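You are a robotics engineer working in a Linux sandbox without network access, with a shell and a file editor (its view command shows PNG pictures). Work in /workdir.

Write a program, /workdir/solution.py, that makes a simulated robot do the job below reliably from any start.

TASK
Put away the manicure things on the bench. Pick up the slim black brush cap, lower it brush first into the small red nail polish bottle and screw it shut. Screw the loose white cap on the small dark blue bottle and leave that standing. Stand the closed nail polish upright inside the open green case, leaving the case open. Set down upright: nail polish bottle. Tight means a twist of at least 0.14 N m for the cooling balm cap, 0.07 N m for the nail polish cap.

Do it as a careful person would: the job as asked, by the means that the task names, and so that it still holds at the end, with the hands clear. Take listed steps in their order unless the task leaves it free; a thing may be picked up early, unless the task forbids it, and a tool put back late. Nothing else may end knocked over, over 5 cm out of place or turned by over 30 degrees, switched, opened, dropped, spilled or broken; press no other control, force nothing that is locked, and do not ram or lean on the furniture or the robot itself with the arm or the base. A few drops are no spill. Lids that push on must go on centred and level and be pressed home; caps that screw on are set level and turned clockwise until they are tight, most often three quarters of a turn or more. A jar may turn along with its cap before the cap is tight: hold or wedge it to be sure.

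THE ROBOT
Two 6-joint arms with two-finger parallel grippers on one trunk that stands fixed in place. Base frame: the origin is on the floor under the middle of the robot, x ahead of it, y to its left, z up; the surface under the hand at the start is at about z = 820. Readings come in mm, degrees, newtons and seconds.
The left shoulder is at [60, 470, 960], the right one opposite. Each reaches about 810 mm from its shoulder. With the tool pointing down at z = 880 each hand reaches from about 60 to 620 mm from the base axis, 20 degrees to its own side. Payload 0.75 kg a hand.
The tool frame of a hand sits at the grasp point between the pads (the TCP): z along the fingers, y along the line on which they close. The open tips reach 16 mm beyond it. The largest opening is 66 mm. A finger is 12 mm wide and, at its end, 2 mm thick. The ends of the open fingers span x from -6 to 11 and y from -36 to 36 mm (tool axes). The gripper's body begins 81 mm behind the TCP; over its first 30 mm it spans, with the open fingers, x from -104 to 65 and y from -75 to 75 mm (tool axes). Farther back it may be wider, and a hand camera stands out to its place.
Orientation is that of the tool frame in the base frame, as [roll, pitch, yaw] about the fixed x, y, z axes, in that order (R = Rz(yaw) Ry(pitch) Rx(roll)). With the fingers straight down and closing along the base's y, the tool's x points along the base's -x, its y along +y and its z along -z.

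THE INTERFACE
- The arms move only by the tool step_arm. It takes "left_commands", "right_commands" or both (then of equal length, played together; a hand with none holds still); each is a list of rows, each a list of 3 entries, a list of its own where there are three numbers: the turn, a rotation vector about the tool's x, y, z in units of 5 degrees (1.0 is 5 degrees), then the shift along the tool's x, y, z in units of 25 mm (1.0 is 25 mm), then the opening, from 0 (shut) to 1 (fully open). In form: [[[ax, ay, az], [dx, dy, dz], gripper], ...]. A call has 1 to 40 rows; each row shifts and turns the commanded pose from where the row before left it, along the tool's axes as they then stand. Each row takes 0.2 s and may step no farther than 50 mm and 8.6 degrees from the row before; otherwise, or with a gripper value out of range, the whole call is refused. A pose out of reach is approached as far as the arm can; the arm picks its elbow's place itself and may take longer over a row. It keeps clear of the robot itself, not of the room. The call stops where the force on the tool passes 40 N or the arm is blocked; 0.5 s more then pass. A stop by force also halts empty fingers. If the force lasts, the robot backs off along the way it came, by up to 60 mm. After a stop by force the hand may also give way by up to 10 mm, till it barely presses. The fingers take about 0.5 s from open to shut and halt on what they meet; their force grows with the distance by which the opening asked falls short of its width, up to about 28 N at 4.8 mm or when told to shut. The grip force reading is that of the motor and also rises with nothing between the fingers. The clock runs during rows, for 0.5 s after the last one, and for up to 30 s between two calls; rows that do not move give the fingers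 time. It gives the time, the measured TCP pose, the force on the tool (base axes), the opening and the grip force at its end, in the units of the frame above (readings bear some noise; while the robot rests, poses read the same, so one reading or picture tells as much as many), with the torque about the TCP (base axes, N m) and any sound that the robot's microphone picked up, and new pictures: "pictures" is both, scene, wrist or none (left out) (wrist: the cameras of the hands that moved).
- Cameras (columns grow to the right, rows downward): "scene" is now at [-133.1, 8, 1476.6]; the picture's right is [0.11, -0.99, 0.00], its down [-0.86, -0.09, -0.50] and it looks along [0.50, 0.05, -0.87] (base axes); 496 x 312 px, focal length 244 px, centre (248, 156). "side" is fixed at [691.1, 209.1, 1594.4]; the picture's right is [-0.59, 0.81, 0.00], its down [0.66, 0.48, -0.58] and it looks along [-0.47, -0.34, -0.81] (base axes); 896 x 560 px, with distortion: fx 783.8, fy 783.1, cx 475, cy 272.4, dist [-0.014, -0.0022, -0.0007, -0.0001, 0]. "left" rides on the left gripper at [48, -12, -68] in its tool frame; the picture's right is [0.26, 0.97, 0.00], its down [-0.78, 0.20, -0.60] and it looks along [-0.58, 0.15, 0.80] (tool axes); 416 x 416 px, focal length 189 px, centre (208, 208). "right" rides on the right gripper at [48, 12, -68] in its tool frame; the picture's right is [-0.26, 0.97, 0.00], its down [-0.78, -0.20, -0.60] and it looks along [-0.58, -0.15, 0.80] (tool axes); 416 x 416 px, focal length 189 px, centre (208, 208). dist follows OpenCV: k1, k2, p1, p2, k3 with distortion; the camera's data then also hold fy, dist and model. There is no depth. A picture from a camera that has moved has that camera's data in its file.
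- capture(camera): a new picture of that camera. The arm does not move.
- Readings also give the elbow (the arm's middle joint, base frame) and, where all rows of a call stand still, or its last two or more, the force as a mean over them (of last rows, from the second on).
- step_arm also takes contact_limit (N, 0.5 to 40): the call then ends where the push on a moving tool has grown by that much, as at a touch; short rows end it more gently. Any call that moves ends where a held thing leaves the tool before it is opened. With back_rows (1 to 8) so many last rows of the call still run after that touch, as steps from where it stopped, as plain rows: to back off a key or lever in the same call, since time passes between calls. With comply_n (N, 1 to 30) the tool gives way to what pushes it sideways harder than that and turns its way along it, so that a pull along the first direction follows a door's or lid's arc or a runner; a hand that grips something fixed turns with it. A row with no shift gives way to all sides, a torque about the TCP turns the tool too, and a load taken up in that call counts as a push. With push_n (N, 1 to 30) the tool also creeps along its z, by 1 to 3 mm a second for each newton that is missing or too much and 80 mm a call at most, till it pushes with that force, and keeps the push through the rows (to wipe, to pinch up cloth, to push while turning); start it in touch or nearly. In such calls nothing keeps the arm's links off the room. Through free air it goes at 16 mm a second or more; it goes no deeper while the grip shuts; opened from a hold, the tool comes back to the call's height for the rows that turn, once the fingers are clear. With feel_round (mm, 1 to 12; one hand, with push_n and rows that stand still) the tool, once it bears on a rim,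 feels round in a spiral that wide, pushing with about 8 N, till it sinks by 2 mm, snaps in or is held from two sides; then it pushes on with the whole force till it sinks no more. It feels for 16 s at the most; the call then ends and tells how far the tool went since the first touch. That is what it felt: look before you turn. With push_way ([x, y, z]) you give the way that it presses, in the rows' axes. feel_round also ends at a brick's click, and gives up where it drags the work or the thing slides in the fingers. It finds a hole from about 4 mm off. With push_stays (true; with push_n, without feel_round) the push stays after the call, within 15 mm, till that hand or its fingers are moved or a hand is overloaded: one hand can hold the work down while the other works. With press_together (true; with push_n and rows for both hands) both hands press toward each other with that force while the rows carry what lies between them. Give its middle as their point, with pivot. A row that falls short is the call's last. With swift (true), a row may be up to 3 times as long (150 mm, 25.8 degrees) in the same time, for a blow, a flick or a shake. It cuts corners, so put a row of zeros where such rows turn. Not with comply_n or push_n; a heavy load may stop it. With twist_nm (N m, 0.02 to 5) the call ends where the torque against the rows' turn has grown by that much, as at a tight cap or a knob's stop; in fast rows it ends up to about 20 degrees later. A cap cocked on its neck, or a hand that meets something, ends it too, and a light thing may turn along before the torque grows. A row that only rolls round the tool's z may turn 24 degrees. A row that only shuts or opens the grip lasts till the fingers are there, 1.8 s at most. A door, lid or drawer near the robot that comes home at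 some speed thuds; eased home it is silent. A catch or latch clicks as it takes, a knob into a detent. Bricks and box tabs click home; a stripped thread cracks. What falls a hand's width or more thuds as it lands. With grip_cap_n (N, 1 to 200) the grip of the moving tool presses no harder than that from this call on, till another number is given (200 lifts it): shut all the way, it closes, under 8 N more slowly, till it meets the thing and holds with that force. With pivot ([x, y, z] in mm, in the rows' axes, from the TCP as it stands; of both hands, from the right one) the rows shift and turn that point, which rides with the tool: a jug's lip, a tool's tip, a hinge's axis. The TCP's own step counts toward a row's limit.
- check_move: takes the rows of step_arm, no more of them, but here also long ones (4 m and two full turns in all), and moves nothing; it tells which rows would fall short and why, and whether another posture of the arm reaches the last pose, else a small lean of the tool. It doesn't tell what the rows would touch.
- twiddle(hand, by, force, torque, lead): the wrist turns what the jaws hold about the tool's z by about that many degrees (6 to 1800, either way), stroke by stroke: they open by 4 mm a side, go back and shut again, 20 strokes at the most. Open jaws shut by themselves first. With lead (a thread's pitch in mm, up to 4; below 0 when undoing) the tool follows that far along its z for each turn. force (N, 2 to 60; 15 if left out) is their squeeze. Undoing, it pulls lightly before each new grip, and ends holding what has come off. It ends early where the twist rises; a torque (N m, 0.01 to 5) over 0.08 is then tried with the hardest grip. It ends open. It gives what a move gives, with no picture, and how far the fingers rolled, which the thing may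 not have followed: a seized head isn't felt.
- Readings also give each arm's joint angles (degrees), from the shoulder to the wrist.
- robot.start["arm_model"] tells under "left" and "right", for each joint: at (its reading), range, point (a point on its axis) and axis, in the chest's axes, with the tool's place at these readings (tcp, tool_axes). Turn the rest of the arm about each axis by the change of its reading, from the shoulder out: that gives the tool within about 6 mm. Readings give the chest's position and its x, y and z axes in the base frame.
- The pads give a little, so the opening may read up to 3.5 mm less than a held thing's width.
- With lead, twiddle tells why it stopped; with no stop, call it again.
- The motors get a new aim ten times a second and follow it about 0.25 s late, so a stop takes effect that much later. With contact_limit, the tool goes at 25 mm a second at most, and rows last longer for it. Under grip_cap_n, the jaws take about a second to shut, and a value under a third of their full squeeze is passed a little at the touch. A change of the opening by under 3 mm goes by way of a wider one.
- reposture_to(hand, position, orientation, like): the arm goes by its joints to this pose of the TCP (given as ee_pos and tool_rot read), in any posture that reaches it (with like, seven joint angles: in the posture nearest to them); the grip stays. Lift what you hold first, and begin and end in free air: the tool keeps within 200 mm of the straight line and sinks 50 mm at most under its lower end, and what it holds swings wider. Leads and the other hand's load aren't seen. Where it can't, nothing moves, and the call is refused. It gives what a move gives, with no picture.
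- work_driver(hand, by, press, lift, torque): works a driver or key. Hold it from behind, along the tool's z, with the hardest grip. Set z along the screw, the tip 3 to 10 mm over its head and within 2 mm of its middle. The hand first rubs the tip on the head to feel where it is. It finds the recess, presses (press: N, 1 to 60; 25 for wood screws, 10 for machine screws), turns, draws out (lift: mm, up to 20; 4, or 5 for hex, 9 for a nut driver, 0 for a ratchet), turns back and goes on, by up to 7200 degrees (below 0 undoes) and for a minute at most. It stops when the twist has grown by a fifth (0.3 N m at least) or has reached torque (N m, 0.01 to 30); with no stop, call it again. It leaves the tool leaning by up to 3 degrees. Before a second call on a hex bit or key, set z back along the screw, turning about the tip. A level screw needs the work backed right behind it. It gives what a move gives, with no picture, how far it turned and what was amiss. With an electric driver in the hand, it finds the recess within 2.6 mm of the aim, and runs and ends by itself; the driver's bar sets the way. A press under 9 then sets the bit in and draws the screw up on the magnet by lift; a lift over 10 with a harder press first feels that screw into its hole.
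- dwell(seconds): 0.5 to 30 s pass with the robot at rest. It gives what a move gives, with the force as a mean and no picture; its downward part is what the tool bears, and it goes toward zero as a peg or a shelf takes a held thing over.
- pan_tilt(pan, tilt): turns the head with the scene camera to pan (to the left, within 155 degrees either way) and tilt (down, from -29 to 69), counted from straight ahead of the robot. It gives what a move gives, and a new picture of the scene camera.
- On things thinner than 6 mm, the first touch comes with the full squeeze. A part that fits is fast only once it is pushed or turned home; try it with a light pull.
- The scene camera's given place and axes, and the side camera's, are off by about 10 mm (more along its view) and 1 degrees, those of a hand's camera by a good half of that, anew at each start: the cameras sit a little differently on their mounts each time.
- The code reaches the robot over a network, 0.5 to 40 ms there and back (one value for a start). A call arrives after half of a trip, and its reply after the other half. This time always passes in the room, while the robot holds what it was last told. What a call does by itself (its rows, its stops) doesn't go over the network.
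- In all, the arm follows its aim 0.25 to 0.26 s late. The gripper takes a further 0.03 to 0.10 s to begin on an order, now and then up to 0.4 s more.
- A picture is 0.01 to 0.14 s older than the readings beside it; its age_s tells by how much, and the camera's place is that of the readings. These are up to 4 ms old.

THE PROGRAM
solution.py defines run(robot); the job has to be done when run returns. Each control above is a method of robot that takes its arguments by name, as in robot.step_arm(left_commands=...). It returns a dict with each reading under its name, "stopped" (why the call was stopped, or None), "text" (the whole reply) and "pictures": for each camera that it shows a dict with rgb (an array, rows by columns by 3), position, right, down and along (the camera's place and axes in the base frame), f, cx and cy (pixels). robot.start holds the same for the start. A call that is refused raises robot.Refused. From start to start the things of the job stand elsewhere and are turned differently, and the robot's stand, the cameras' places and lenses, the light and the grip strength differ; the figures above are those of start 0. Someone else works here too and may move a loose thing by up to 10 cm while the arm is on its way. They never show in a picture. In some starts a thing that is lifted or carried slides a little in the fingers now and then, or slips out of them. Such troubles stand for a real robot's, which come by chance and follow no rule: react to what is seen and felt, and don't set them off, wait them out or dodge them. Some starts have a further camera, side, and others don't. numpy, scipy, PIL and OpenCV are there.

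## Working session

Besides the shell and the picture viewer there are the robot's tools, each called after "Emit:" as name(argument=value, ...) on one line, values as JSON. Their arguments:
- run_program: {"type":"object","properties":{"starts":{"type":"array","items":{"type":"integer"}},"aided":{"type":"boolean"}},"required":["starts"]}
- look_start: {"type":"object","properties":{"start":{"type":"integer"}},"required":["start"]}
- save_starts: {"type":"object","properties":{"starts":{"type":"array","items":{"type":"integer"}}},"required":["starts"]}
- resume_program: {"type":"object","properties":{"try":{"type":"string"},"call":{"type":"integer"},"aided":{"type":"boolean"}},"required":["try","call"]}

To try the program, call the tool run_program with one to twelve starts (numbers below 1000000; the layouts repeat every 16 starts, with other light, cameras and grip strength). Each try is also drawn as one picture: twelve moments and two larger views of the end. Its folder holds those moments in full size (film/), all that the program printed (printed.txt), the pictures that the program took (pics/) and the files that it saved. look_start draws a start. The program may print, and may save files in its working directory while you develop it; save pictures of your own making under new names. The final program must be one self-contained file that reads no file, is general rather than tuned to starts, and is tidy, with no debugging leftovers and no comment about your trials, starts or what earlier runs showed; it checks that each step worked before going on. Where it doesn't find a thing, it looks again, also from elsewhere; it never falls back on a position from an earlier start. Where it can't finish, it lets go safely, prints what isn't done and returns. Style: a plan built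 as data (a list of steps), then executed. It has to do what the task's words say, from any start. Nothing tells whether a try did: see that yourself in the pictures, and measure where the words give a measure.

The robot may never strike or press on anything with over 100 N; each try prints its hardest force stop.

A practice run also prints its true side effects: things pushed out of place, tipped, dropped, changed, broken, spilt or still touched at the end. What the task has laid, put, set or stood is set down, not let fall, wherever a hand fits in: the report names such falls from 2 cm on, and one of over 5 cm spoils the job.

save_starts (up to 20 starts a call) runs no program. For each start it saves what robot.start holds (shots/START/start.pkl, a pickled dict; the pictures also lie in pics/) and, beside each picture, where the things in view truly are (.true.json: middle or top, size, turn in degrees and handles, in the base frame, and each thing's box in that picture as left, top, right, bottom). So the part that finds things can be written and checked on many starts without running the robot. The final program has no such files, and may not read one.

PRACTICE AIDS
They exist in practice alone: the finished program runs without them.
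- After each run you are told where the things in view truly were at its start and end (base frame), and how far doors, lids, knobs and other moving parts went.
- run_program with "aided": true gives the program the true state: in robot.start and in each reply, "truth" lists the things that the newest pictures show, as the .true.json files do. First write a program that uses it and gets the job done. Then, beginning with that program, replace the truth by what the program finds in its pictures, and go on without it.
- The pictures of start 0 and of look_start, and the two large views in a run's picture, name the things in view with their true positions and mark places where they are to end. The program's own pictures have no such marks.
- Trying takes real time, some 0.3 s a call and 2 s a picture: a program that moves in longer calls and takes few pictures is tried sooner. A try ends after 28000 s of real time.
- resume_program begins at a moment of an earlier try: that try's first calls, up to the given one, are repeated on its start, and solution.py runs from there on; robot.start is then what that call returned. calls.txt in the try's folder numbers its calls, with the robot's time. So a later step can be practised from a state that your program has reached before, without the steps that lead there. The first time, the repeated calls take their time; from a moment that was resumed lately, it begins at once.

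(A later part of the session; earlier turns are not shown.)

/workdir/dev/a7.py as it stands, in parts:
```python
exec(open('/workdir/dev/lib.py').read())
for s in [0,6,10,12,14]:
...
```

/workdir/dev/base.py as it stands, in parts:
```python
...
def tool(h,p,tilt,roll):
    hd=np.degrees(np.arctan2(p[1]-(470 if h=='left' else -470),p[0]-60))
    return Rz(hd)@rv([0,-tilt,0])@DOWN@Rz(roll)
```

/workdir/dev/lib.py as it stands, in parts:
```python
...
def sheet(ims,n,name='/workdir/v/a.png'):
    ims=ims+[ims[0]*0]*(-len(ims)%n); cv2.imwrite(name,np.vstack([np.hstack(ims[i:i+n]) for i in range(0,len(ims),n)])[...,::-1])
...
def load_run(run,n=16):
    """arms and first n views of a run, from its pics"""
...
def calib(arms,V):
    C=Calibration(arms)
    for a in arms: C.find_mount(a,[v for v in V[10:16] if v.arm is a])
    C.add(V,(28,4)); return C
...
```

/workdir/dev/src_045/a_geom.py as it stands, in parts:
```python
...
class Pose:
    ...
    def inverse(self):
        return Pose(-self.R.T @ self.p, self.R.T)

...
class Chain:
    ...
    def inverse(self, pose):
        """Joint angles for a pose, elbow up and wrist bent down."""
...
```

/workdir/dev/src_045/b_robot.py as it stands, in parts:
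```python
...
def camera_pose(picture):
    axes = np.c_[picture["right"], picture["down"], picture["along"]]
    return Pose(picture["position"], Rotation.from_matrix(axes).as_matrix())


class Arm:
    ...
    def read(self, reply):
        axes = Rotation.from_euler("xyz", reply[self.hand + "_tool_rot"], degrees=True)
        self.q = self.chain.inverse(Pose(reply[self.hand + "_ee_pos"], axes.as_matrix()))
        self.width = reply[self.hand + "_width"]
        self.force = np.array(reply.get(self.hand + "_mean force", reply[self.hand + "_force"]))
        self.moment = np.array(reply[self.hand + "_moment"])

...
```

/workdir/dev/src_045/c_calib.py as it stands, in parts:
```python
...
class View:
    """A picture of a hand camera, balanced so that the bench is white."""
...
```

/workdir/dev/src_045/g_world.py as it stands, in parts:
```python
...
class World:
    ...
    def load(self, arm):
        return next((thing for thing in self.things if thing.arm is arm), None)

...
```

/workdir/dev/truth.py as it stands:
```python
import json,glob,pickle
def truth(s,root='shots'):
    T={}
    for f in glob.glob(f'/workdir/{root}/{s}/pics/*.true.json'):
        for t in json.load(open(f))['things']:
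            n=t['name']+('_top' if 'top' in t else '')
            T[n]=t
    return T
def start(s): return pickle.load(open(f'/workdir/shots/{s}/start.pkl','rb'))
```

```bash
cd /workdir; cat dev/trace.py dev/mk.sh dev/lib.py dev/brief.sh dev/show.sh
```

```text
# ---- dev harness: tracing, pictures, resume states
import pickle,time,sys,traceback
np.set_printoptions(precision=1,suppress=True,linewidth=200)
class Proxy:
    def __init__(s,r,n=0): s.r=r; s.n=n; s.start=r.start; s.Refused=r.Refused; s.last=r.start; s.truth={}; s.see(r.start)
    def see(s,rep):
        for t in rep.get('truth',[]):
            if 'centre' in t:
                o=s.truth.get(t['name'])
                if o and 'tooth' not in t['name'] and sum(u['name']==t['name'] for u in rep['truth'])==1 and 'tip' not in t['name'] and not t['name'].startswith(('nail polish','cooling')) and (norm(np.subtract(t['centre'],o['centre']))>1.5 or abs(wrap(t.get('yaw',0)-o.get('yaw',0)))>2): log('MOVED',t['name'],o['centre'],t['centre'])
                s.truth[t['name']]=t
    def __getattr__(s,k):
        f=getattr(s.r,k)
        def g(**kw):
            s.n+=1; rep=f(**kw); s.see(rep)
            if 'clock' in rep: s.last=rep
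            for l in rep['text'].split('\n'):
                if 'sound' in l.lower() or 'heard' in l.lower(): log('SOUND',l[:120])
            if rep.get('stopped'): log('STOP',rep['stopped'][:150])
            return rep
        return g
LOG=open('log.txt','w'); PICS=[]; G={}; VIEWS=[]
def log(*a,loud=False):
    P=G.get('P'); t='[%d %.0fs]'%(P.n,P.last.get('clock',0)) if P else ''
    print(t,*a,file=LOG,flush=True)
    if loud: print(t,*a)
TN={'nail polish':'nail polish bottle','blue bottle':'cooling balm bottle','brush cap':'nail polish cap','white cap':'cooling balm cap','green case':'travel soap case'}
def desc(th):
    z=G['job'].world.z; p=th.pose; t=G['P'].truth.get(TN[th.name]); h=getattr(th,'bare',th.shape).height/2 if th.grip else 18
    s='%s %s tilt%.1f'%(th.name,p.p-[0,0,z],angle_between(p.R[:,2],UP))
    if th.arm: s+=' inhand%s a%.1f w%.1f'%(th.in_hand(UP*th.held_at.height)-[0,0,7] if th.held_at else '',angle_between(th.in_hand.R[:,2],-UP),th.arm.width)
    if t: s+=' | err%s tilt%s yaw%s'%(p(UP*h)-t['centre']-G.get('off',0),t['tilt'],t['yaw'])
    return s
def crop(v,P,half,out=200,marks=()):
    c=v.project(P); k=out/(2*half); M=np.array([[k,0,out/2-k*c[0]],[0,k,out/2-k*c[1]]])
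    im=cv2.warpAffine(np.uint8(np.clip(v.rgb*215,0,255)),M,(out,out),flags=cv2.INTER_CUBIC)
    for pts,col in marks:
        for u in np.atleast_2d(pts):
            if len(u): cv2.circle(im,tuple(np.round((M@[*u,1])*4).astype(int)),3,col,-1,cv2.LINE_AA,2)
    return im
def shot(th,views,tag):
    for v in views:
        S=Sighting(th.shape,th.pose,v,2); m=abs(S.misfit(th.pose))<1; d=max((th.middle-v.camera.p)@v.camera.R[:,2],30)
        im=crop(v,th.middle,max(th.shape.height*.8,32)*189/d,200,[(S.edges[m],(0,255,0)),(S.edges[~m],(255,0,0))])[::-1,::-1].copy()
        cv2.putText(im,'%d %s %s'%(G['P'].n,v.arm.hand[0],tag),(2,12),0,.42,(255,0,255),1); PICS.append(im)
def wrapm(cls,name,after):
    f=getattr(cls,name)
    def g(self,*a,**k):
        t=time.process_time(); ok=False; r=None
        try: r=f(self,*a,**k); ok=True; return r
        finally: after(self,a,k,r,ok,time.process_time()-t)
    setattr(cls,name,g)
_bf=best_fit
def best_fit(*a,**k):
    r=_bf(*a,**k); G['score']=r[1]; G.setdefault('scores',[]).append(round(r[1],2)); return r
CASES=[]
def _pre(name):
    f=getattr(World,name)
    def g(self,th,views):
        t=G['P'].truth.get(TN[th.name])
        CASES.append(dict(n=G['P'].n,name=th.name,stage=getattr(th,'stage',0),p=th.pose.p,R=th.pose.R,tool=th.arm and (th.arm.pose.p,th.arm.pose.R),truth=t,off=G.get('off',0),z=self.z,
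            views=[(np.uint8(np.clip(v.rgb*160,0,255)),v.camera.p,v.camera.R,np.packbits(v.hidden),v.f,v.centre) for v in self.views_of(th,views)]))
        return f(self,th,views)
    setattr(World,name,g)
_pre('confirm'); _pre('confirm_held')
def _c(self,a,k,r,ok,t): log(' fit %.2f'%G['score'],desc(a[0]),'' if ok else 'FAIL'); shot(a[0],a[1],'%.2f'%G['score'])
wrapm(World,'confirm',_c); wrapm(World,'confirm_held',_c)
wrapm(World,'search',lambda s,a,k,r,ok,t:log(' search',r,len(a[1]),desc(a[0]) if a[0].pose else a[0].name))
def _g(g): return g and '%s lean%.0f q6 %.0f h%.0f'%(g.arm.hand,angle_between(g.tool.R[:,2],-UP),G['q'](g),g.grip.height)
def _p(s,a,k,r,ok,t): G['q']=lambda g:g.arm.joints_for(a[0].pose@g.tool)[5]; log(' plan',a[0].name,_g(r),r and r.grip.play,'%.1fs'%t)
wrapm(Hands,'plan_pick',_p)
def _a(a): return '%s %s q6 %.0f F%s w%.1f'%(a.hand[0],a.pose.p-[0,0,G['job'].world.z],a.q[5],a.force.round(0),a.width)
wrapm(Hands,'travel',lambda s,a,k,r,ok,t:log('  travel',_a(a[0]),'off',a[0].pose.p-a[1].p,'%.1fs'%t))
wrapm(Rig,'settle',lambda s,a,k,r,ok,t:log('  settle',_a(a[0]),'off',a[0].pose(a[4] if len(a)>4 else (0,0,0))-a[1](a[4] if len(a)>4 else (0,0,0))))
wrapm(Rig,'set_grip',lambda s,a,k,r,ok,t:log('  grip',_a(a[0])))
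def _tw(s,a,k,r,ok,t):
    if a[1]>2: log('  twist %.0f'%a[1],_a(a[0]),'T %.2f'%a[0].torque)
    else: G.setdefault('tq',[]).append('%.0f'%(100*a[0].torque))
wrapm(Rig,'twist',_tw)
wrapm(Job,'turn_tight',lambda s,a,k,r,ok,t:log('  tight',r,_a(a[1]),' '.join(G.pop('tq',[])),[G['P'].truth.get(TN[x.name],{}).get('yaw') for x in (a[0],a[0].cap)]))
wrapm(Job,'enter',lambda s,a,k,r,ok,t:log('  enter',r,a[0].name[0],a[2],'at',a[0].cap.arm.pose.R.T@(a[0].cap.pose.p-a[0].pose(UP*a[0].bare.height)),_a(a[0].cap.arm)))
wrapm(Job,'try_thread',lambda s,a,k,r,ok,t:log('  thread',ok,G['scores'][-2:]))
wrapm(Hands,'plan_meeting',lambda s,a,k,r,ok,t:log(' meeting',r and r[0].p,'%.1fs'%t))
wrapm(Hands,'lower',lambda s,a,k,r,ok,t:log('  lower',r,'foot %.1f'%(a[0].pose.p[2]-a[1][2]),_a(a[0].arm) if a[0].arm else ''))
def save(job):
    P=job.rig.robot; job.rig.robot=None
    import io
    class Pk(pickle.Pickler):
        def persistent_id(self,o):
            if type(o) is Tone: return [k for k,v in globals().items() if v is o][0]
            if isinstance(o,type) and globals().get(o.__name__) is o and o.__module__==Pose.__module__: return o.__name__
    Pk(open('state_%d.pkl'%P.n,'wb')).dump((job,G.get('off',0))); job.rig.robot=P
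def load(path):
    class Up(pickle.Unpickler):
        def persistent_load(self,k): return globals()[k]
    return Up(open(path,'rb')).load()
def finish():
    if PICS:
        for i in range(0,len(PICS),40):
            ims=PICS[i:i+40]; ims=ims+[ims[0]*0]*(-len(ims)%8); cv2.imwrite('sheet%d.png'%(i//40),np.vstack([np.hstack(ims[j:j+8]) for j in range(0,len(ims),8)])[...,::-1])
    pickle.dump(CASES,open('cases.pkl','wb'))
def _cal(s,a,k,r,ok,t):
    P=G['P']; e=[th.pose.p[:2]-P.truth[TN[th.name]]['centre'][:2] for th in s.placed if TN[th.name] in P.truth]
    if e: G['off']=np.r_[np.median(e,0),s.z-820]
    log('z %.1f'%s.z,G.get('off'),'%.0fs'%t)
wrapm(World,'calibrate',_cal)
def rel():
    T=G['P'].truth; f=lambda c,b:'%.0f'%((T[b]['yaw']-T[c]['yaw'])%360) if c in T and b in T else '-'
    return 'rel '+f('nail polish cap','nail polish bottle')+' '+f('cooling balm cap','cooling balm bottle')
def traced(words,step):
    def g(job,*a):
        G['n0']=G['P'].n; G['words']=words
        if G.get('saved')!=G['P'].n and job.world.clutter is not None: save(job); G['saved']=G['P'].n
        try: step(job,*a)
        except Trouble as t: log('TROUBLE',words,':',t); raise
        finally:
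            if G['n0']!=G['P'].n: log('== (from %d)'%G['n0'],words,rel())
    return g
PLAN=[(w,traced(w,s),*b) for w,s,*b in PLAN]
_run=run; _Job=Job
def run(robot):
    global Job,TRIES_IN_ALL
    TRIES_IN_ALL=ATTEMPTS
    P=G['P']=Proxy(robot,int(STATE.split('_')[-1][:-4]) if STATE else 0)
    def make(r):
        global Job
        Job=_Job
        if STATE:
            job,G['off']=load(STATE); job.rig.robot=P
            for a in job.rig.arms: a.read(robot.start); a.unmet=np.zeros(6)
            new=World(job.rig); w=job.world
            for o,n in zip((w.polish,w.balm,w.case,w.polish.cap,w.balm.cap),(new.polish,new.balm,new.case,new.polish.cap,new.balm.cap)):
                o.shared=n.shared
                for k,v in n.__dict__.items(): o.__dict__.setdefault(k,v)
        else: job=Job(P)
        G['job']=job; return job
    Job=make
    try: _run(P)
    except Exception: log(traceback.format_exc()[-700:],loud=True)
    finally: finish()
wrapm(Job,'move_aside',lambda s,a,k,r,ok,t:log('  aside',a[0].name,r))
wrapm(Job,'regrip',lambda s,a,k,r,ok,t:log('  regrip',ok))
def _pp(s,a,k,r,ok,t):
    if ok:
        b=a[0]; c=b.cap; T=G['P'].truth; R=c.arm.pose.R; e=(c.pose.p-b.pose(UP*b.bare.height))@R
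        tr=(np.subtract(T[TN[c.name]]['centre'],T[TN[b.name]]['centre'])*[1,1,0]@R)[:2] if TN[c.name] in T and TN[b.name] in T else ''
        log('  pair',c.name[0],e,tr)
wrapm(World,'confirm_pair',_pp)
#!/bin/bash
# build a traced development version: mk.sh [attempts] [state] [extra file]
cd /workdir; (cat src/*.py; cat dev/trace.py; echo "ATTEMPTS=${1:-4}"; if [ -n "$2" ]; then echo "STATE='/workdir/runs/$2.pkl'"; else echo "STATE=None"; fi; [ -n "$3" ] && cat $3) > solution.py; python3 -m py_compile solution.py
import glob,pickle,sys,time,json
sys.path.insert(0,'/workdir/dev')
for _f in sorted(glob.glob('/workdir/src/*.py')): exec(compile(open(_f).read(),_f,'exec'))
np.set_printoptions(precision=2,suppress=True,linewidth=170)
def load003(s):
    L=pickle.load(open(f'/workdir/runs/003_start{s}/log.pkl','rb')); arms={h:Arm(h,L[0]['r']) for h in HANDS}; Vs=[]
    for l in L[1:]:
        for h in HANDS:
            if h in l['r']['pictures']:
                arms[h].read(l['r']); v=View(arms[h],l['r']['pictures'][h]); v.tag=l['tag']; Vs.append(v)
    return arms,Vs
from truth import truth
def calibrated(s):
    arms,Vs=load003(s); E,z=pickle.load(open(f'/workdir/dev/cal{s}.pkl','rb'))
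    for h in HANDS: arms[h].errors=E[h]
    for v in Vs: v.update()
    return arms,Vs,z
def crop(v,P,half=24,out=240,marks=()):
    c=v.project(P); k=out/(2*half); M=np.array([[k,0,out/2-k*c[0]],[0,k,out/2-k*c[1]]])
    im=cv2.warpAffine(np.uint8(np.clip(v.rgb*215,0,255)),M,(out,out),flags=cv2.INTER_CUBIC)
    for pts,col in marks:
        for u in np.atleast_2d(pts): cv2.circle(im,tuple(np.round((M@[*u,1])*4).astype(int)),4,col,-1,cv2.LINE_AA,2)
    return im
def sheet(ims,n,name='/workdir/v/a.png'):
    ims=ims+[ims[0]*0]*(-len(ims)%n); cv2.imwrite(name,np.vstack([np.hstack(ims[i:i+n]) for i in range(0,len(ims),n)])[...,::-1])
def case_view(t):
    im,p,R,hid,f,c=t; v=View.__new__(View); v.f=f; v.centre=c; v.rgb=np.float32(im)/160; v.size=np.array(im.shape[1::-1])
    v.grey=v.rgb.mean(2); v.smooth=cv2.GaussianBlur(v.rgb,(0,0),0.8); v.camera=Pose(p,R); v.hidden=np.unpackbits(hid)[:v.grey.size].reshape(v.grey.shape)>0; v.cues={}; v.masks={}; v.glare=np.float32(np.all(v.rgb>=v.rgb.max((0,1))-0.025,-1))
    return v
def cases(pattern,name=None):
    for f in sorted(glob.glob('/workdir/runs/'+pattern+'/cases.pkl')):
        for c in pickle.load(open(f,'rb')):
            if name is None or c['name']==name:
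                c['run']=f.split('/')[-2]; yield c
def load_run(run,n=16):
    """arms and first n views of a run, from its pics"""
    d='/workdir/runs/'+run+'/pics/'; st=pickle.load(open('/workdir/shots/0/start.pkl','rb'))
    def pic(f):
        j=json.load(open(f[:-4]+'.json')); j['rgb']=cv2.imread(f)[...,::-1]; return j
    arms={h:Arm(h,st) for h in HANDS}; V=[]
    for k,f in enumerate([f for f in sorted(glob.glob(d+'*.png')) if f.split('/')[-1][:3]!='000' and '.' not in f.split('/')[-1][:-4]][:n]):
        j=pic(f); a=arms[f.split('_')[-1][:-4]]
        cam=Pose(j['position'],Rotation.from_matrix(np.c_[j['right'],j['down'],j['along']]).as_matrix())
        a.q=a.chain.inverse(cam@a.mount.inverse()); a.width=45 if k in(12,13) else 66; V.append(View(a,j))
    return list(arms.values()),V
def calib(arms,V):
    C=Calibration(arms)
    for a in arms: C.find_mount(a,[v for v in V[10:16] if v.arm is a])
    C.add(V,(28,4)); return C
def scatter(x,y,c=None,title='',size=330):
    im=np.full((size,size,3),255,np.uint8); x,y=np.asarray(x),np.asarray(y); X=abs(x).max()*1.05; Y=abs(y).max()*1.05
    cv2.line(im,(size//2,0),(size//2,size),(200,)*3); cv2.line(im,(0,size//2),(size,size//2),(200,)*3)
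    col=[(255,0,0),(0,150,0),(0,0,255),(200,150,0),(200,0,200),(0,0,0)]
    for i,(a,b) in enumerate(zip(x,y)): cv2.circle(im,(int(size/2*(1+a/X)),int(size/2*(1-b/Y))),1,col[int(c[i])%6 if c is not None else 5],-1)
    cv2.putText(im,'%s X%.2f Y%.2f'%(title,X,Y),(2,12),0,.42,(0,0,0),1); cv2.rectangle(im,(0,0),(size-1,size-1),(0,0,0)); return im
#!/bin/bash
# brief.sh RUN [from] [to]: only plans, troubles, steps, lowers, odd fits
/workdir/dev/show.sh $1 ${2:-0} ${3:-9999} | grep -E "plan|TROUBLE|==|lower|aside|search|FAIL|DROP|MOVED|STOP|SOUND|enter|thread|tight|regrip" | sed -E 's/ rel .*//; s/ yaw.*[0-9]//; s/ q6 -?[0-9]+//; s/ [0-9.]+s$//' | cut -c1-${W:-115}
#!/bin/bash
# show.sh RUN [from call] [to call]: log without routine settle lines
awk -F'[][ ]' -v a=${2:-0} -v b=${3:-9999} '$2>=a && $2<=b' /workdir/runs/$1/log.txt | grep -v "${4:-  settle}" | sed -E 's/ [0-9]+s\]/]/; s/  +/ /g; s/\[ /[/g; s/\. /  /g; s/  +/ /g' | cut -c1-170
```

```bash
cd /workdir; cat src/b_robot.py; cat src/c_calib.py
```

```text
# ----------------------------------------------------------------- the robot

FULL_OPEN = 66.0
BLOCKED = 10.0  # the cost from which a pose or a way counts as impossible
ROLL_END = 166.0
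JOINT_LAG = np.array([0.09, 0.72, 0.29, 0.08, 0.18, 0.15])  # degrees lost to friction
JOINT_FINE = np.array([0.06, 0.06, 0.1, 0.04, 0.04, 0.4])  # degrees not worth a move


def camera_pose(picture):
    axes = np.c_[picture["right"], picture["down"], picture["along"]]
    return Pose(picture["position"], Rotation.from_matrix(axes).as_matrix())


class Arm:
    """One arm with its calibration: joint offsets, sag and the hand camera's mount."""

    def __init__(self, hand, start):
        self.hand = hand
        self.side = 1.0 if hand == "left" else -1.0
        self.chain = Chain(start["arm_model"][hand], np.round(start["chest position"]))
        self.errors = np.zeros(len(CALIBRATION_SPREAD))
        self.read(start)
        self.slack, self.unmet = np.zeros(6), np.zeros(6)
        self.grip = self.width
        self.mount = self.chain.forward(self.q).inverse() @ camera_pose(start["pictures"][hand])

    def read(self, reply):
        axes = Rotation.from_euler("xyz", reply[self.hand + "_tool_rot"], degrees=True)
        self.q = self.chain.inverse(Pose(reply[self.hand + "_ee_pos"], axes.as_matrix()))
        self.width = reply[self.hand + "_width"]
        self.force = np.array(reply.get(self.hand + "_mean force", reply[self.hand + "_force"]))
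        self.moment = np.array(reply[self.hand + "_moment"])

    def offsets(self, q, errors=None):
        """What has to be added to the read joint angles q to get the true ones."""
        e = self.errors if errors is None else errors
        fore, hand = np.sin(np.radians([q[1] + q[2], q[1] + q[2] + q[4]]))
        bracket = np.radians(q[5])
        sag = [0, e[12] * np.sin(np.radians(q[1])), e[13] * (fore - 1),
               e[14] * np.sin(bracket), e[15] * hand + e[16] * np.cos(bracket), 0]
        return e[:6] + sag

    def tool_at(self, q, errors=None):
        return self.chain.forward(q + self.offsets(q, errors))

    def eye(self, errors=None):
        """The camera's pose in the tool frame."""
        e = self.errors if errors is None else errors
        return Pose(self.mount.p + e[6:9], turn(e[9:12]) @ self.mount.R)

    @property
    def pose(self):
        return self.tool_at(self.q)

    @property
    def aim(self):
        """The joint angles that the motors are pulling toward."""
        return self.q + self.slack

    @property
    def roll(self):
        """How far the last joint has turned clockwise."""
        return self.chain.sense * self.q[5]

    @property
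    def torque(self):
        """The last motor's clockwise torque, friction included."""
        return -self.moment @ self.chain.forward(self.q).R[:, 2]

    def holds(self, grip):
        return self.grip == 0 and self.width > 0.45 * grip.width

    def joints_for(self, pose):
        """The joint readings at which the tool truly has this pose."""
        q = self.chain.inverse(pose)
        q = q - self.offsets(q - self.errors[:6])
        q[5] = wrap(q[5])
        return q

    def strain(self, pose):
        """How awkward a pose is for the arm: near 0 if easy, BLOCKED or more if out of reach."""
        spare = self.chain.stretch(pose)
        if not 10 < spare < 400:
            return BLOCKED
        q = self.joints_for(pose)
        low, high = self.chain.limits.T
        if q[4] < 16 or abs(q[3]) > 90 or np.any((q < low + 4) | (q > high - 4)):
            return BLOCKED
        return (max(0, 35 - spare) / 25) ** 2 + 0.4 * (q[3] / 60) ** 2 + (max(0, 35 - q[4]) / 25) ** 2

    def reaches(self, pose):
        return self.strain(pose) < BLOCKED

    def heading(self, place):
        return bearing(np.asarray(place)[:2] - self.chain.shoulder[:2])

    def facing(self, place, lean=0.0, roll=0.0, swerve=0.0):
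        """A pose at a place, fingers down, leaning away from the shoulder and rolled clockwise."""
        return Pose(place, yaw(self.heading(place) + swerve) @ turn([0, -lean, 0]) @ DOWN @ yaw(roll))

    def path(self, q, speed, start=None):
        """Joint aims along a straight line from the present aim to q, one for each row."""
        start = self.aim if start is None else start
        plain = np.array([1, 1, 1, 1, 1, 0])
        a, b = self.chain.forward(start * plain), self.chain.forward(q * plain)
        swung, rolled = norm(turn_of(a.R.T @ b.R)), abs(q[5] - start[5])
        rows = int(max(norm(b.p - a.p) / (0.2 * speed), (swung + rolled) / 7.2)) + 1
        aims = [self.chain.inverse(a.toward(b, part)) + (start + part * (q - start)) * (1 - plain)
                for part in np.arange(1, rows + 1) / rows]
        return list(np.clip(aims, *(self.chain.limits + [1, -1]).T))

    def path_to(self, q, speed, start=None):
        """Joint aims that end at the readings q, allowing for each joint's friction."""
        way = q - (self.q if start is None else start)
        kept = self.aim if start is None else q
        return self.path(np.where(abs(way) > JOINT_FINE, q + JOINT_LAG * np.sign(way), kept), speed, start)

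    def rows(self, aims):
        """Rows for step_arm that pass through these aims, and the slack that they leave in the joints."""
        rows, last, q = [], self.chain.forward(self.aim), self.q
        for aim in aims:
            pose = self.chain.forward(aim)
            step = last.inverse() @ pose
            rows.append([list(turn_of(step.R) / 5), list(step.p / 25),
                         float(np.clip(self.grip / FULL_OPEN, 0, 1))])
            last, q = pose, np.clip(q, aim - JOINT_LAG, aim + JOINT_LAG)
        return rows, aims[-1] - q


class Rig:
    """Both arms, moved in true coordinates."""

    def __init__(self, robot):
        self.robot = robot
        self.arms = [Arm(hand, robot.start) for hand in HANDS]

    def other(self, arm):
        return self.arms[arm is self.arms[0]]

    def play(self, paths, rest=0, **options):
        """Play joint aims for one or both arms."""
        length = max(len(aims) for aims in paths.values()) + rest
        plays = {arm: arm.rows(aims + [aims[-1]] * (length - len(aims))) for arm, aims in paths.items()}
        for first in range(0, length, 40):
            commands = {arm.hand + "_commands": rows[first:first + 40] for arm, (rows, _) in plays.items()}
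            try:
                reply = self.robot.step_arm(**commands, **options)
            except self.robot.Refused as refusal:
                raise Trouble(f"a move was refused: {refusal}")
            for arm in self.arms:
                arm.read(reply)
            for arm, (_, slack) in plays.items():
                arm.slack = slack * (not reply["stopped"])
            if reply["stopped"]:
                raise Trouble("a move was " + reply["stopped"])
        for arm, aims in paths.items():
            arm.unmet = arm.unmet + aims[-1] - arm.aim

    @contextlib.contextmanager
    def touching(self, arm):
        """For moves that end in a touch: what the arm could not follow is then taken back, so that it won't press."""
        arm.unmet = np.zeros(6)
        yield
        aims = arm.path(arm.aim, 120, start=arm.aim + arm.unmet)
        arm.slack, slack = arm.slack + arm.unmet, arm.slack
        self.play({arm: aims})
        arm.slack = slack

    def move(self, goals, speed=120.0, rest=1):
        """Move in a straight line to {arm: pose}."""
        self.play({arm: arm.path_to(arm.joints_for(pose), speed) for arm, pose in goals.items()}, rest)

    def shift(self, arm, shift, point=(0, 0, 0), level=False, speed=40.0):
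        """Shift a point of the tool without turning the aim; if level, the height is left to itself."""
        aim, goal, step = arm.chain.forward(arm.aim), arm.pose(point) + shift, np.zeros(3)
        for _ in range(25):
            q = arm.chain.inverse(aim.shifted(step))
            reached = arm.tool_at(np.clip(arm.q, q - JOINT_LAG, q + JOINT_LAG))
            step += 0.7 * (goal - reached(point)) * [1, 1, not level]
        self.play({arm: arm.path(arm.chain.inverse(aim.shifted(step)), speed)})

    def settle(self, arm, pose, within=0.6, height=1.2, point=(0, 0, 0), speed=50.0, tries=9):
        """Move until a point of the tool lies so near to where the pose puts it, across and in height."""
        bearing_up = arm.force[2]
        for n in range(tries):
            off, askew = pose(point) - arm.pose(point), norm(turn_of(arm.pose.R.T @ pose.R))
            if norm(off) > 40 or askew > (1.2 if n < 2 else 3.0):
                self.move({arm: pose}, speed)
            elif norm(off[:2]) > within or abs(off[2]) > height:
                self.shift(arm, off, point, level=abs(off[2]) < height, speed=speed)
            else:
                return
            if arm.force[2] > max(bearing_up, 0) + 24:
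                self.shift(arm, UP * 6)
                raise Trouble("the hand met something")

    def twist(self, arm, degrees, rest=1, **options):
        """Roll the tool clockwise."""
        rolls = np.linspace(0, degrees, int(degrees / 8) + 2)[1:]
        self.play({arm: [arm.aim + [0, 0, 0, 0, 0, arm.chain.sense * roll] for roll in rolls]}, rest, **options)

    def pause(self, arm):
        self.play({arm: [arm.aim]}, 3)

    def set_grip(self, arm, width):
        arm.grip = width
        self.pause(arm)

    def look(self, arm):
        """A view from a hand's camera, whose place also tells how the arm has crept since its last move."""
        picture, aim = self.robot.capture(camera=arm.hand)["pictures"][arm.hand], arm.aim
        arm.q = arm.chain.inverse(camera_pose(picture) @ arm.mount.inverse())
        arm.slack = aim - arm.q
        return View(arm, picture)


# --------------------------------------------------- pictures and calibration

# Joint offsets, camera place, camera turn and sag terms: how far each may be off.
CALIBRATION_SPREAD = np.array([1.2, 0.7, 0.7, 3, 2, 4] + [5] * 3 + [0.5] * 3 + [0.3, 0.2, 0.06, 0.2, 0.06])
BENCH_ABOUT = 820.0

# The straight edges of a finger's outline near its tip: x, y beyond the half opening, z.
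FINGER_EDGES = np.array([[[13.0, 12.26, -8.46], [8.09, 1.98, 15.54]],
                         [[6.5, 0.17, 15.54], [-1.72, 0.14, 15.54]],
                         [[-1.72, 0.14, 15.54], [-14.51, 3.63, -20.46]]])
FINGER_BODY = np.array([[8.1, 0, 15.6], [8.1, 2, 15.6], [-1.8, 0, 15.6], [-1.8, 2, 15.6],
                        [17.5, 21.5, -30], [17.5, 4.5, -30], [-18, 4.5, -30], [-18, 21.5, -30],
                        [22, 32, -50], [22, 6.5, -50], [-22, 6.5, -50], [-22, 32, -50]])


def finger(points, side, width):
    return (points + [0, width / 2, 0]) * [1, side, 1]


def sample(image, pixels):
    return map_coordinates(image, [pixels[..., 1], pixels[..., 0]], order=1, mode="nearest")


def find_edges(image, pixels, normals, reach, either_way=False):
    """Along each normal, the nearby place where the image rises most, and that rise."""
    t = np.arange(-reach - 2, reach + 2.01, 0.25)
    values = sample(image, pixels[:, None] + t[:, None] * normals[:, None])
    rise, t = values[:, 8:] - values[:, :-8], t[4:-4]
    rise = abs(rise) if either_way else rise
    best = np.argmax((rise * (1 - 0.3 * abs(t) / reach))[:, 4:-4], 1) + 4
    peak = rise[np.arange(len(pixels)), best]
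    weight = np.maximum(rise - 0.5 * peak[:, None], 0) * (abs(np.arange(len(t)) - best[:, None]) <= 7)
    offset = (weight * t).sum(1) / (weight.sum(1) + 1e-9)
    return pixels + normals * offset[:, None], peak


class View:
    """A picture of a hand camera, balanced so that the bench is white."""

    def __init__(self, arm, picture):
        self.arm, self.q, self.width = arm, arm.q.copy(), arm.width
        self.f = picture["f"]
        self.centre = np.array([picture["cx"], picture["cy"]]) - 0.5
        rgb = np.asarray(picture["rgb"], np.float32)
        self.size = np.array(rgb.shape[1::-1])
        upper = rgb[:rgb.shape[0] // 2].reshape(-1, 3)
        light = upper[upper.mean(1) >= np.percentile(upper.mean(1), 50)]
        self.rgb = rgb / np.median(light, 0)
        self.grey = self.rgb.mean(2)
        self.smooth = cv2.GaussianBlur(self.rgb, (0, 0), 0.8)
        self.tint = np.ptp(self.smooth, axis=2) / (self.grey + 1e-3)
        self.rough = cv2.morphologyEx(self.smooth.mean(2), cv2.MORPH_GRADIENT, np.ones((3, 3)))
        self.bench = (self.grey > 0.45) & (self.tint < 0.2)
        self.glare = np.float32(rgb.min(2) > 249)
        self.update()

    def update(self):
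        self.tool = self.arm.tool_at(self.q)
        self.camera = self.tool @ self.arm.eye()
        self.hidden = self.cover([self.tool(finger(FINGER_BODY, side, self.width)) for side in (-1, 1)])
        self.cues, self.masks = {}, {}

    def cue(self, tone):
        if tone not in self.cues:
            self.cues[tone] = tone.cue(*cv2.split(self.rgb))
        return self.cues[tone]

    def tinted(self, tone):
        if tone not in self.masks:
            self.masks[tone] = tone.test(*cv2.split(self.smooth)) & ~self.hidden
        return self.masks[tone]

    def blobs(self, tone):
        """The pixels that speak for a thing of this tone; a white one is lighter than the bench around it."""
        if not tone.either_way:
            return np.float32(self.tinted(tone))
        blue = self.smooth[..., 2]
        around = cv2.medianBlur(np.uint8(np.clip(blue * 160, 0, 255)), 51) / 160
        return np.float32(self.tinted(tone) * (around > 0.7) * np.clip((blue - around - 0.03) / 0.06, 0, 1))

    def project(self, points, camera=None):
        camera = camera or self.camera
        local = (np.asarray(points) - camera.p) @ camera.R
        return local[..., :2] / np.maximum(local[..., 2:], 1.0) * self.f + self.centre

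    def on_level(self, pixels, z, camera=None):
        """Where the rays through these pixels meet the level z."""
        camera = camera or self.camera
        flat = (np.asarray(pixels) - self.centre) / self.f
        rays = np.concatenate([flat, np.ones(flat.shape[:-1] + (1,))], -1) @ camera.R.T
        return camera.p + rays * (z - camera.p[2]) / np.minimum(rays[..., 2:], -1e-3)

    def inside(self, pixels, margin=2):
        return np.all((pixels > margin) & (pixels < self.size - 1 - margin), -1)

    def shows(self, pixels):
        """Which pixels lie in the picture and clear of the fingers."""
        shown = self.inside(pixels, 4)
        shown[shown] = ~self.hidden[tuple(np.round(pixels[shown]).astype(int).T[::-1])]
        return shown

    def sees(self, point):
        return angle_between(point - self.camera.p, self.camera.R[:, 2]) < 56

    def cover(self, clouds):
        """Mask of what some convex clouds of points hide."""
        mask = np.zeros(self.grey.shape, np.uint8)
        for cloud in clouds:
            if np.min((cloud - self.camera.p) @ self.camera.R[:, 2]) > 5:
                cv2.fillConvexPoly(mask, cv2.convexHull(np.int32(np.round(self.project(cloud)))), 1)
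        return cv2.dilate(mask, np.ones((5, 5), np.uint8)) > 0

    def behind(self, clouds):
        """This view with more of it counted as hidden."""
        view = copy.copy(self)
        view.hidden, view.masks = self.hidden | self.cover(clouds), {}
        return view

    def from_above(self, images, corner, shape, z, step=1.0):
        """Resample images on a level grid; the last result marks the cells that are seen well."""
        x, y = np.meshgrid(corner[0] + step * np.arange(shape[1]), corner[1] + step * np.arange(shape[0]))
        pixels = self.project(np.stack([x, y, np.full_like(x, z)], -1)).astype(np.float32)
        steep = np.hypot(x - self.camera.p[0], y - self.camera.p[1]) < 1.5 * (self.camera.p[2] - z)
        maps = [cv2.remap(np.float32(image), pixels[..., 0], pixels[..., 1], cv2.INTER_LINEAR)
                for image in images]
        return maps + [steep & self.inside(pixels)]


class Grain:
    """The grain of the bench top as one view shows it, at 1 mm a cell."""

    SIZE = 420

    def __init__(self, view, z):
        self.view, self.z = view, z
        self.corner = np.round(view.on_level(view.centre * [1, 0.62], z)[:2]) - self.SIZE // 2
        clean = cv2.erode(np.uint8(view.bench), np.ones((7, 7), np.uint8))
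        shade, clean, seen = view.from_above([np.log(view.rgb[..., 1:].mean(2) + 0.02), clean],
                                             self.corner, (self.SIZE,) * 2, z)
        self.valid = np.float32((clean > 0.99) & seen)
        fine, coarse = (cv2.GaussianBlur(shade * self.valid, (0, 0), s)
                        / (cv2.GaussianBlur(self.valid, (0, 0), s) + 1e-6) for s in (1.2, 4.0))
        self.image = np.clip((fine - coarse) * self.valid, -0.04, 0.04)

    def match(self, other, search, half=16):
        """Pixels of the two views that show the same spots of the bench, or None."""
        dx, dy = (self.corner - other.corner).astype(int)
        wide, found = half + search, []
        for y, x in itertools.product(range(half, self.SIZE - half, 22), repeat=2):
            u, v = x + dx, y + dy
            if min(u, v) < wide or max(u, v) >= self.SIZE - wide:
                continue
            patch = np.s_[y - half:y + half + 1, x - half:x + half + 1]
            if (self.valid[patch].mean() < 0.9
                    or other.valid[v - half:v + half + 1, u - half:u + half + 1].mean() < 0.75):
                continue
            score = cv2.matchTemplate(other.image[v - wide:v + wide + 1, u - wide:u + wide + 1],
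                                      self.image[patch], cv2.TM_CCOEFF_NORMED)
            _, best, _, (i, j) = cv2.minMaxLoc(score)
            if best < 0.6 or not (0 < i < 2 * search and 0 < j < 2 * search):
                continue
            s = score[j - 1:j + 2, i - 1:i + 2].astype(float)
            mixed = (s[2, 2] + s[0, 0] - s[0, 2] - s[2, 0]) / 4
            curve = [[s[1, 2] + s[1, 0] - 2 * best, mixed], [mixed, s[2, 1] + s[0, 1] - 2 * best]]
            if np.linalg.det(curve) > 1e-9:
                fine = -np.linalg.solve(curve, [s[1, 2] - s[1, 0], s[2, 1] - s[0, 1]]) / 2
                found.append([x, y, x + i - search + fine[0], y + j - search + fine[1]])
        if len(found) < 8:
            return None
        found = np.array(found) + np.tile(self.corner, 2)
        _, good = cv2.findHomography(found[:, :2], found[:, 2:], cv2.RANSAC, 1.2)
        if good is None or good.sum() < 8:
            return None
        found = found[good.ravel() > 0]
        z = np.full(len(found), self.z)
        return self.view.project(np.c_[found[:, :2], z]), other.view.project(np.c_[found[:, 2:], z])


def finger_outline(view, eye):
    """Points on the fingers' straight edges (tool frame), their pixels and outward normals."""
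    points, normals = [], []
    for side in (-1, 1):
        for a, b in finger(FINGER_EDGES, side, view.width):
            along = unit(np.diff(view.project([a, b], eye), axis=0)[0])
            parts = np.linspace(0.15, 0.85, 5 if a[2] == b[2] else 10)
            points += [a + part * (b - a) for part in parts]
            normals += [-side * np.array([along[1], -along[0]])] * len(parts)
    return np.array(points), view.project(points, eye), np.array(normals)


class Calibration:
    """Fits both arms' errors and the bench's height to the bench's grain and the fingers' outlines."""

    def __init__(self, arms):
        self.arms = arms
        self.z = BENCH_ABOUT
        self.views, self.matches, self.outlines = [], [], []

    def find_mount(self, arm, views):
        """Place the camera on its hand from pictures of the open, empty fingers."""
        def contrast(shift):
            eye = Pose(arm.mount.p + shift, arm.mount.R)
            total = 0.0
            for view, (points, _, normals) in zip(views, outlines):
                pixels = view.project(points, eye)
                total += np.sum(np.minimum(sample(view.grey, pixels + 3 * normals), 0.6)
                                - np.minimum(sample(view.grey, pixels - 3 * normals), 0.6))
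            return total

        outlines = [finger_outline(view, arm.mount) for view in views]
        grid = itertools.product(np.arange(-15, 16, 2.0), np.arange(-14, 15, 2.0), range(-15, 16, 5))
        arm.errors[6:9] = max(grid, key=contrast)
        for reach in (5, 3, 2):
            edges = [self.finger_edges(view, reach) for view in views]
            arm.errors, _ = least_squares(
                lambda e: np.concatenate([self.finger_misfit(edge, e) for edge in edges]),
                arm.errors, CALIBRATION_SPREAD, centre=np.zeros_like(arm.errors))
        self.outlines += edges

    @staticmethod
    def finger_edges(view, reach):
        points, pixels, normals = finger_outline(view, view.arm.eye())
        found, rise = find_edges(view.grey, pixels, normals, reach)
        good = (rise > 0.25) & (sample(view.grey, found - 2 * normals) < 0.4)
        return view, points[good], found[good], normals[good]

    @staticmethod
    def finger_misfit(edge, errors):
        view, points, found, normals = edge
        return np.sum((view.project(points, view.arm.eye(errors)) - found) * normals, 1) / 0.5

    def add(self, views, searches=(4,)):
        """Match new views with the nearest others and fit everything anew."""
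        older, kept = list(self.views), list(self.matches)
        self.views += views
        for search in searches:
            for view in views:
                view.update()
            spots = np.array([v.on_level(v.centre * [1, 0.6], self.z) for v in self.views])
            pairs = set()
            for i in range(len(older), len(self.views)):
                order = [j for j in np.argsort(np.linalg.norm(spots - spots[i], axis=1)) if j != i]
                across = [j for j in order if self.views[j].arm is not self.views[i].arm]
                pairs |= {(min(i, j), max(i, j)) for j in order[:4] + across[:1]}
            grains = {i: Grain(self.views[i], self.z) for i in set(itertools.chain(*pairs))}
            found = [(self.views[i], self.views[j], grains[i].match(grains[j], search)) for i, j in pairs]
            self.matches = kept + [match for match in found if match[2]]
            self.fit(scale=2.0 if search < 10 else 6.0, rounds=3 if search < 10 else 7)

    def fit(self, scale, rounds):
        n = len(CALIBRATION_SPREAD)

        def misfit(x):
            errors = {arm: x[k * n:(k + 1) * n] for k, arm in enumerate(self.arms)}
            eyes = {arm: arm.eye(e) for arm, e in errors.items()}
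            cameras = {v: v.arm.tool_at(v.q, errors[v.arm]) @ eyes[v.arm] for v in self.views}
            parts = [(b.project(a.on_level(in_a, x[-1], cameras[a]), cameras[b]) - in_b).ravel() / 1.5
                     for a, b, (in_a, in_b) in self.matches]
            return np.concatenate(parts + [self.finger_misfit(e, errors[e[0].arm]) for e in self.outlines])

        x = np.concatenate([arm.errors for arm in self.arms] + [[self.z]])
        x, _ = least_squares(misfit, x, np.r_[CALIBRATION_SPREAD, CALIBRATION_SPREAD, 3.0], rounds, scale,
                             centre=np.r_[np.zeros(2 * n), BENCH_ABOUT])
        for k, arm in enumerate(self.arms):
            arm.errors = x[k * n:(k + 1) * n]
        self.z = x[-1]
        for view in self.views:
            view.update()
```

```bash
cd /workdir; cat src/d_shapes.py
```

```text
# -------------------------------------------------------- shapes of the things

# A colour: a test for its pixels, a value that rises across its outline, and the least such rise.
Tone = collections.namedtuple("Tone", "test cue weakest either_way", defaults=[False])

RED = Tone(lambda r, g, b: (r > 1.7 * g + 0.03) & (r > 1.45 * b), lambda r, g, b: g - r, 0.05)
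BLUE = Tone(lambda r, g, b: (b > 1.22 * r + 0.02) & (b > 1.12 * g) & (r < 0.7),
            lambda r, g, b: np.minimum(r, b), 0.1)
GREEN = Tone(lambda r, g, b: (g > 1.07 * r) & (g > 1.14 * b) & (r > 0.88 * b),
             lambda r, g, b: (r + b) / 2 - g, 0.05)
BLACK = Tone(lambda r, g, b: (r + g + b < 1.0) & (abs(r - b) < 0.09) & (abs(r - g) < 0.06),
             lambda r, g, b: (r + g + b) / 3, 0.12)
WHITE = Tone(lambda r, g, b: (g > 0.3) & (abs(r - g) < 0.15 * g) & (b > 0.88 * g) & (b < 1.3 * g),
             lambda r, g, b: (r + g + b) / 3, 0.05, either_way=True)
HOLE = Tone(None, lambda r, g, b: r, 0.12)

CIRCLE = np.array([[np.cos(a), np.sin(a)] for a in np.arange(32) * np.pi / 16])


def subdivide(points, step=4.0):
    """The same polyline with its points at most a step apart."""
    points = np.asarray(points, float)
    pieces = [np.linspace(a, b, int(norm(b - a) / step) + 1, endpoint=False)
              for a, b in zip(points, points[1:])]
    return np.vstack(pieces + [points[-1:]])


def sweep(loop, *profile):
    """The surface made by a loop that is scaled and raised as the (scale, z) pairs tell."""
    size = np.abs(loop).max()
    return np.vstack([np.c_[loop * radius / size, np.full(len(loop), z)]
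                      for radius, z in subdivide(np.array(profile) * [size, 1])])


def cushion(half, bulge):
    """A square whose sides bulge outward."""
    t = np.linspace(-1, 1, 9)[:-1]
    side = np.c_[half - bulge * t * t, (half - bulge) * t]
    return np.vstack([side @ yaw(angle)[:2, :2].T for angle in (0, 90, 180, 270)])


def rounded(a, b, radius):
    """A rectangle with half sides a and b and round corners."""
    loop = radius * CIRCLE + np.sign(CIRCLE[np.arange(32) // 8 * 8 + 4]) * [a - radius, b - radius]
    return subdivide(np.r_[loop, loop[:1]], 5.0)[:-1]


class Shape:
    """A form that stands on z = 0: convex parts and upward rims, each a pair of points and tone.

    It looks the same after a turn by its period, in degrees; that of a round one is 1.
    Glossy sides mirror the bench when seen from above; then only the first part's crown shows.
    """

    def __init__(self, parts, rims=(), period=1, crown=None):
        self.parts, self.rims, self.period = list(parts), list(rims), period
        self.crown = crown or self.parts[0]
        self.points = np.vstack([points for points, _ in parts])
        self.height = self.points[:, 2].max()
        self.radius = np.abs(self.points[:, :2]).max()
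        self.middle = UP * self.height / 2

    def topped(self, cap, z):
        """This shape with a cap whose foot is at the height z."""
        def raised(items):
            return [(points + UP * z, tone) for points, tone in items]
        return Shape(self.parts + raised(cap.parts), raised(cap.rims), self.period, self.crown)


SQUARE, OBLONG = cushion(13.1, 2.4), rounded(49.7, 34, 17)
LID_HINGE = Pose([0, 34, 37.7], turn([-120, 0, 0])) @ Pose([0, -34, 0])
POLISH = Shape([(sweep(SQUARE, (0.92, 0), (1, 2), (1, 31), (0.86, 33), (0.3, 35.5)), RED)],
               [(sweep(SQUARE, (0.3, 35.5)), HOLE)], period=90)
BRUSH = Shape([(sweep(CIRCLE, (7.3, 28.3), (7.3, 58.2), (6.2, 59.7)), BLACK),
               (sweep(CIRCLE[::4], (1.5, 0), (1.7, 9)), RED)])
BALM = Shape([(sweep(CIRCLE, (15.3, 0), (15.7, 2), (15.8, 34.5), (9.6, 45.6)), BLUE),
              (sweep(CIRCLE, (8.4, 50.4), (8.4, 67.8)), BLUE)],
             crown=(sweep(CIRCLE, (15.8, 34.5), (9.6, 45.6)), BLUE))
BALM_CAP = Shape([(sweep(CIRCLE, (11.45, 0), (11.45, 17.4)), WHITE)], [(sweep(CIRCLE, (11.45, 17.4)), WHITE)])
CASE = Shape([(sweep(OBLONG, (1, 0), (1, 35.7)), GREEN),
              (LID_HINGE(sweep(OBLONG, (1, -1.3), (1, 2.3), (0.05, 2.3))), GREEN)], period=360)


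# --------------------------------------------------- fitting shapes to pictures

class Sighting:
    """How a shape at a pose should look in a view, and the edges found along that outline."""

    def __init__(self, shape, pose, view, reach):
        self.view, self.tried, self.hulls = view, 0, []
        eye = pose.inverse()(view.camera.p)
        core = shape.crown if angle_between(eye - shape.middle, UP) < 31 else shape.parts[0]
        rims = [(points, tone) for points, tone in shape.rims if points[0, 2] < eye[2] - 10]
        for points, tone in [core] + shape.parts[1:] + rims:
            pixels = np.float32(view.project(pose(points)))
            order = cv2.convexHull(pixels, returnPoints=False).ravel()
            self.hulls.append((points[order], pixels[order], tone))
        del self.hulls[len(self.hulls) * int(view.sees(pose(shape.middle))):]
        self.parts = self.hulls[:len(shape.parts)]
        found = [[np.zeros((0, n))] for n in (3, 2, 2)]
        for k, (corners, pixels, tone) in enumerate(self.hulls):
            points, normals = self.along(corners, pixels)
            spots = view.project(pose(points))
            keep = view.shows(spots)
            if tone.either_way:
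                keep &= sample(view.glare, spots + 3 * normals) < 0.5
            for j, (_, other, _) in enumerate(self.parts):
                if j != k < len(self.parts):
                    keep &= [cv2.pointPolygonTest(other, spot, True) < -1.5 for spot in spots.tolist()]
            if keep.any():
                edges, rise = find_edges(view.cue(tone), spots[keep], normals[keep], reach, tone.either_way)
                for column, values in zip(found, (points[keep], edges, normals[keep])):
                    column.append(values[rise > tone.weakest])
                self.tried += keep.sum()
        self.points, self.edges, self.normals = map(np.vstack, found)

    @staticmethod
    def along(corners, pixels):
        """Points about two pixels apart along a hull, and its outward normals there."""
        steps = np.roll(pixels, -1, 0) - pixels
        lengths = np.linalg.norm(steps, axis=1) + 1e-6
        ends = np.r_[0, np.cumsum(lengths)]
        at = np.linspace(0.1, ends[-1], int(np.clip(ends[-1] / 2, 8, 90)), endpoint=False)
        i = np.clip(np.searchsorted(ends, at) - 1, 0, len(steps) - 1)
        part = ((at - ends[i]) / lengths[i])[:, None]
        points = corners[i] + part * (np.roll(corners, -1, 0)[i] - corners[i])
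        return points, steps[i][:, ::-1] * [1, -1] / lengths[i][:, None]

    def misfit(self, pose):
        return np.sum((self.view.project(pose(self.points)) - self.edges) * self.normals, 1)

    def colour_share(self):
        """How much of what lies inside the outline has the shape's colours."""
        right, whole = np.zeros((2,) + self.view.grey.shape, bool)
        for _, pixels, tone in self.parts:
            inside = cv2.fillConvexPoly(np.zeros(whole.shape, np.uint8), np.int32(np.round(pixels)), 1) > 0
            whole |= inside & ~self.view.hidden
            right |= inside & self.view.tinted(tone)
        return right.sum() / (whole.sum() + 1)


def fit_shape(shape, views, pose, spread, reaches=(6, 3, 2), axes=np.eye(3)):
    """Fit a shape's pose to its outline in some views, and score how well they bear it out (0 to 1).

    The spread tells how far it may shift along and turn about the given axes.
    """
    spread = np.array(spread, float)
    if shape.period == 1:
        spread[3:] *= abs(pose.R[:, 2] @ axes) < 0.95
    free, middle = np.flatnonzero(spread), pose(shape.middle)

    def posed(x):
        change = np.zeros(6)
        change[free] = x
        R = turn(axes @ change[3:]) @ pose.R
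        return Pose(middle + axes @ change[:3] - R @ shape.middle, R)

    def misfit(x):
        at = posed(x)
        return np.concatenate([sighting.misfit(at) for sighting in sightings]) / 0.6

    x = np.zeros(len(free))
    for reach in reaches:
        sightings = [Sighting(shape, posed(x), view, reach) for view in views]
        if sum(len(sighting.points) for sighting in sightings) < 10:
            return pose, 0.0
        x, _ = least_squares(misfit, x, spread[free], 3, scale=reach / 2, centre=np.zeros(len(free)))
    scores = sorted((np.sum(abs(s.misfit(posed(x))) < 1) / max(s.tried, 24) * min(1, s.colour_share() / 0.45),
                     min(s.tried, 60)) for s in sightings if s.tried)
    values, weights = np.transpose(scores[len(scores) // 3:])
    return posed(x), float(values @ weights / weights.sum())


def best_fit(shape, views, starts, spread, axes=np.eye(3), tie=0.03):
    """The best of the fits from several starting poses; an earlier start wins a near tie."""
    fits = [fit_shape(shape, views, start, spread, (7, 4, 2), axes) for start in starts]
    top = max(score for _, score in fits)
    return next(fit for fit in fits if fit[1] >= top - tie)


def better(*fits):
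    return max(fits, key=lambda fit: fit[1])
```

```bash
cd /workdir; cat > dev/a61.py <<'EOF'
exec(open('/workdir/dev/lib.py').read())
import os
run='046_start97'
def pic(f):
    j=json.load(open(f[:-4]+'.json')); j['rgb']=cv2.imread(f)[...,::-1]; return j
arms,V=load_run(run); C=calib(arms,V); z=C.z; print(z); [print(a.hand,a.errors) for a in arms]
A={a.hand:a for a in arms}
def view(n,h,w=66):
    j=pic(f'/workdir/runs/{run}/pics/{n:03d}_{h}.png'); a=A[h]; a.q=a.chain.inverse(camera_pose(j)@a.mount.inverse()); a.width=w; return View(a,j)
pickle.dump(([a.errors for a in arms],z),open('/workdir/dev/cal97.pkl','wb'))
ims=[]
for n,h in [(172,'left'),(175,'left'),(191,'left'),(194,'left'),(195,'right'),(413,'left'),(416,'left'),(417,'right'),(626,'left'),(636,'left'),(675,'left'),(677,'left'),(678,'right'),(730,'left'),(731,'right')]:
    v=view(n,h); im=cv2.resize(np.uint8(np.clip(v.rgb*215,0,255)),(312,312))[::-1,::-1].copy(); cv2.putText(im,f'{n} {h}',(2,14),0,.5,(255,0,255),1); ims.append(im); print(n,h,v.tool.p-[0,0,z],v.q)
sheet(ims,5)
EOF
python3 dev/a61.py
```

```text
820.8951457009346
left [ 0.33 -0.16  0.3  -0.87  0.9  -3.06  9.08 -1.7  -3.12  0.23 -0.02 -0.98  0.05 -0.17  0.15 -0.07  0.16]
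right [ 0.05 -0.33  0.52 -0.42  0.66  3.36 -8.42  0.95  0.09  0.44 -0.23 -0.22 -0.06  0.03 -0.01  0.08 -0.01]
172 left [433.68 103.98  87.85] [43.9  26.84 82.37  1.43 54.48  2.22]
175 left [389.36   0.43  78.81] [54.76 52.74 36.18  0.44 90.11 12.85]
191 left [448.34  91.83 109.4 ] [ 43.91  40.79  52.6    0.81  85.13 167.17]
194 left [448.07  92.25 109.05] [ 43.89  40.71  52.81   0.84  85.05 167.16]
195 right [279.68  57.1   62.07] [ 80.82  40.15  74.96 -50.51  58.59  91.28]
413 left [448.79  89.69 105.46] [ 44.06  41.55  51.98   0.77  85.16 167.2 ]
416 left [448.64  90.02 105.2 ] [ 44.04  41.5   52.11   0.77  85.13 167.19]
417 right [278.9   52.81  63.33] [ 80.84  39.2   76.51 -50.86  58.19  91.9 ]
626 left [385.62  31.32  37.22] [53.12 46.59 55.86  0.77 77.73 -4.09]
636 left [384.95  30.75  69.01] [53.19 46.91 49.15  0.84 85.93 -4.08]
675 left [450.63  86.73 105.95] [ 44.11  42.29  50.54   0.87  85.64 167.04]
677 left [450.19  87.13 106.87] [ 44.1   42.01  50.88   0.9   85.49 167.01]
678 right [283.23  52.83  64.53] [ 80.4   39.28  76.19 -50.96  58.11  91.73]
730 left [452.6   85.49  72.64] [ 43.99  41.27  58.86   1.07  75.47 166.65]
731 right [282.99  51.2   58.23] [ 80.38  39.74  76.56 -51.04  57.9   91.74]
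```

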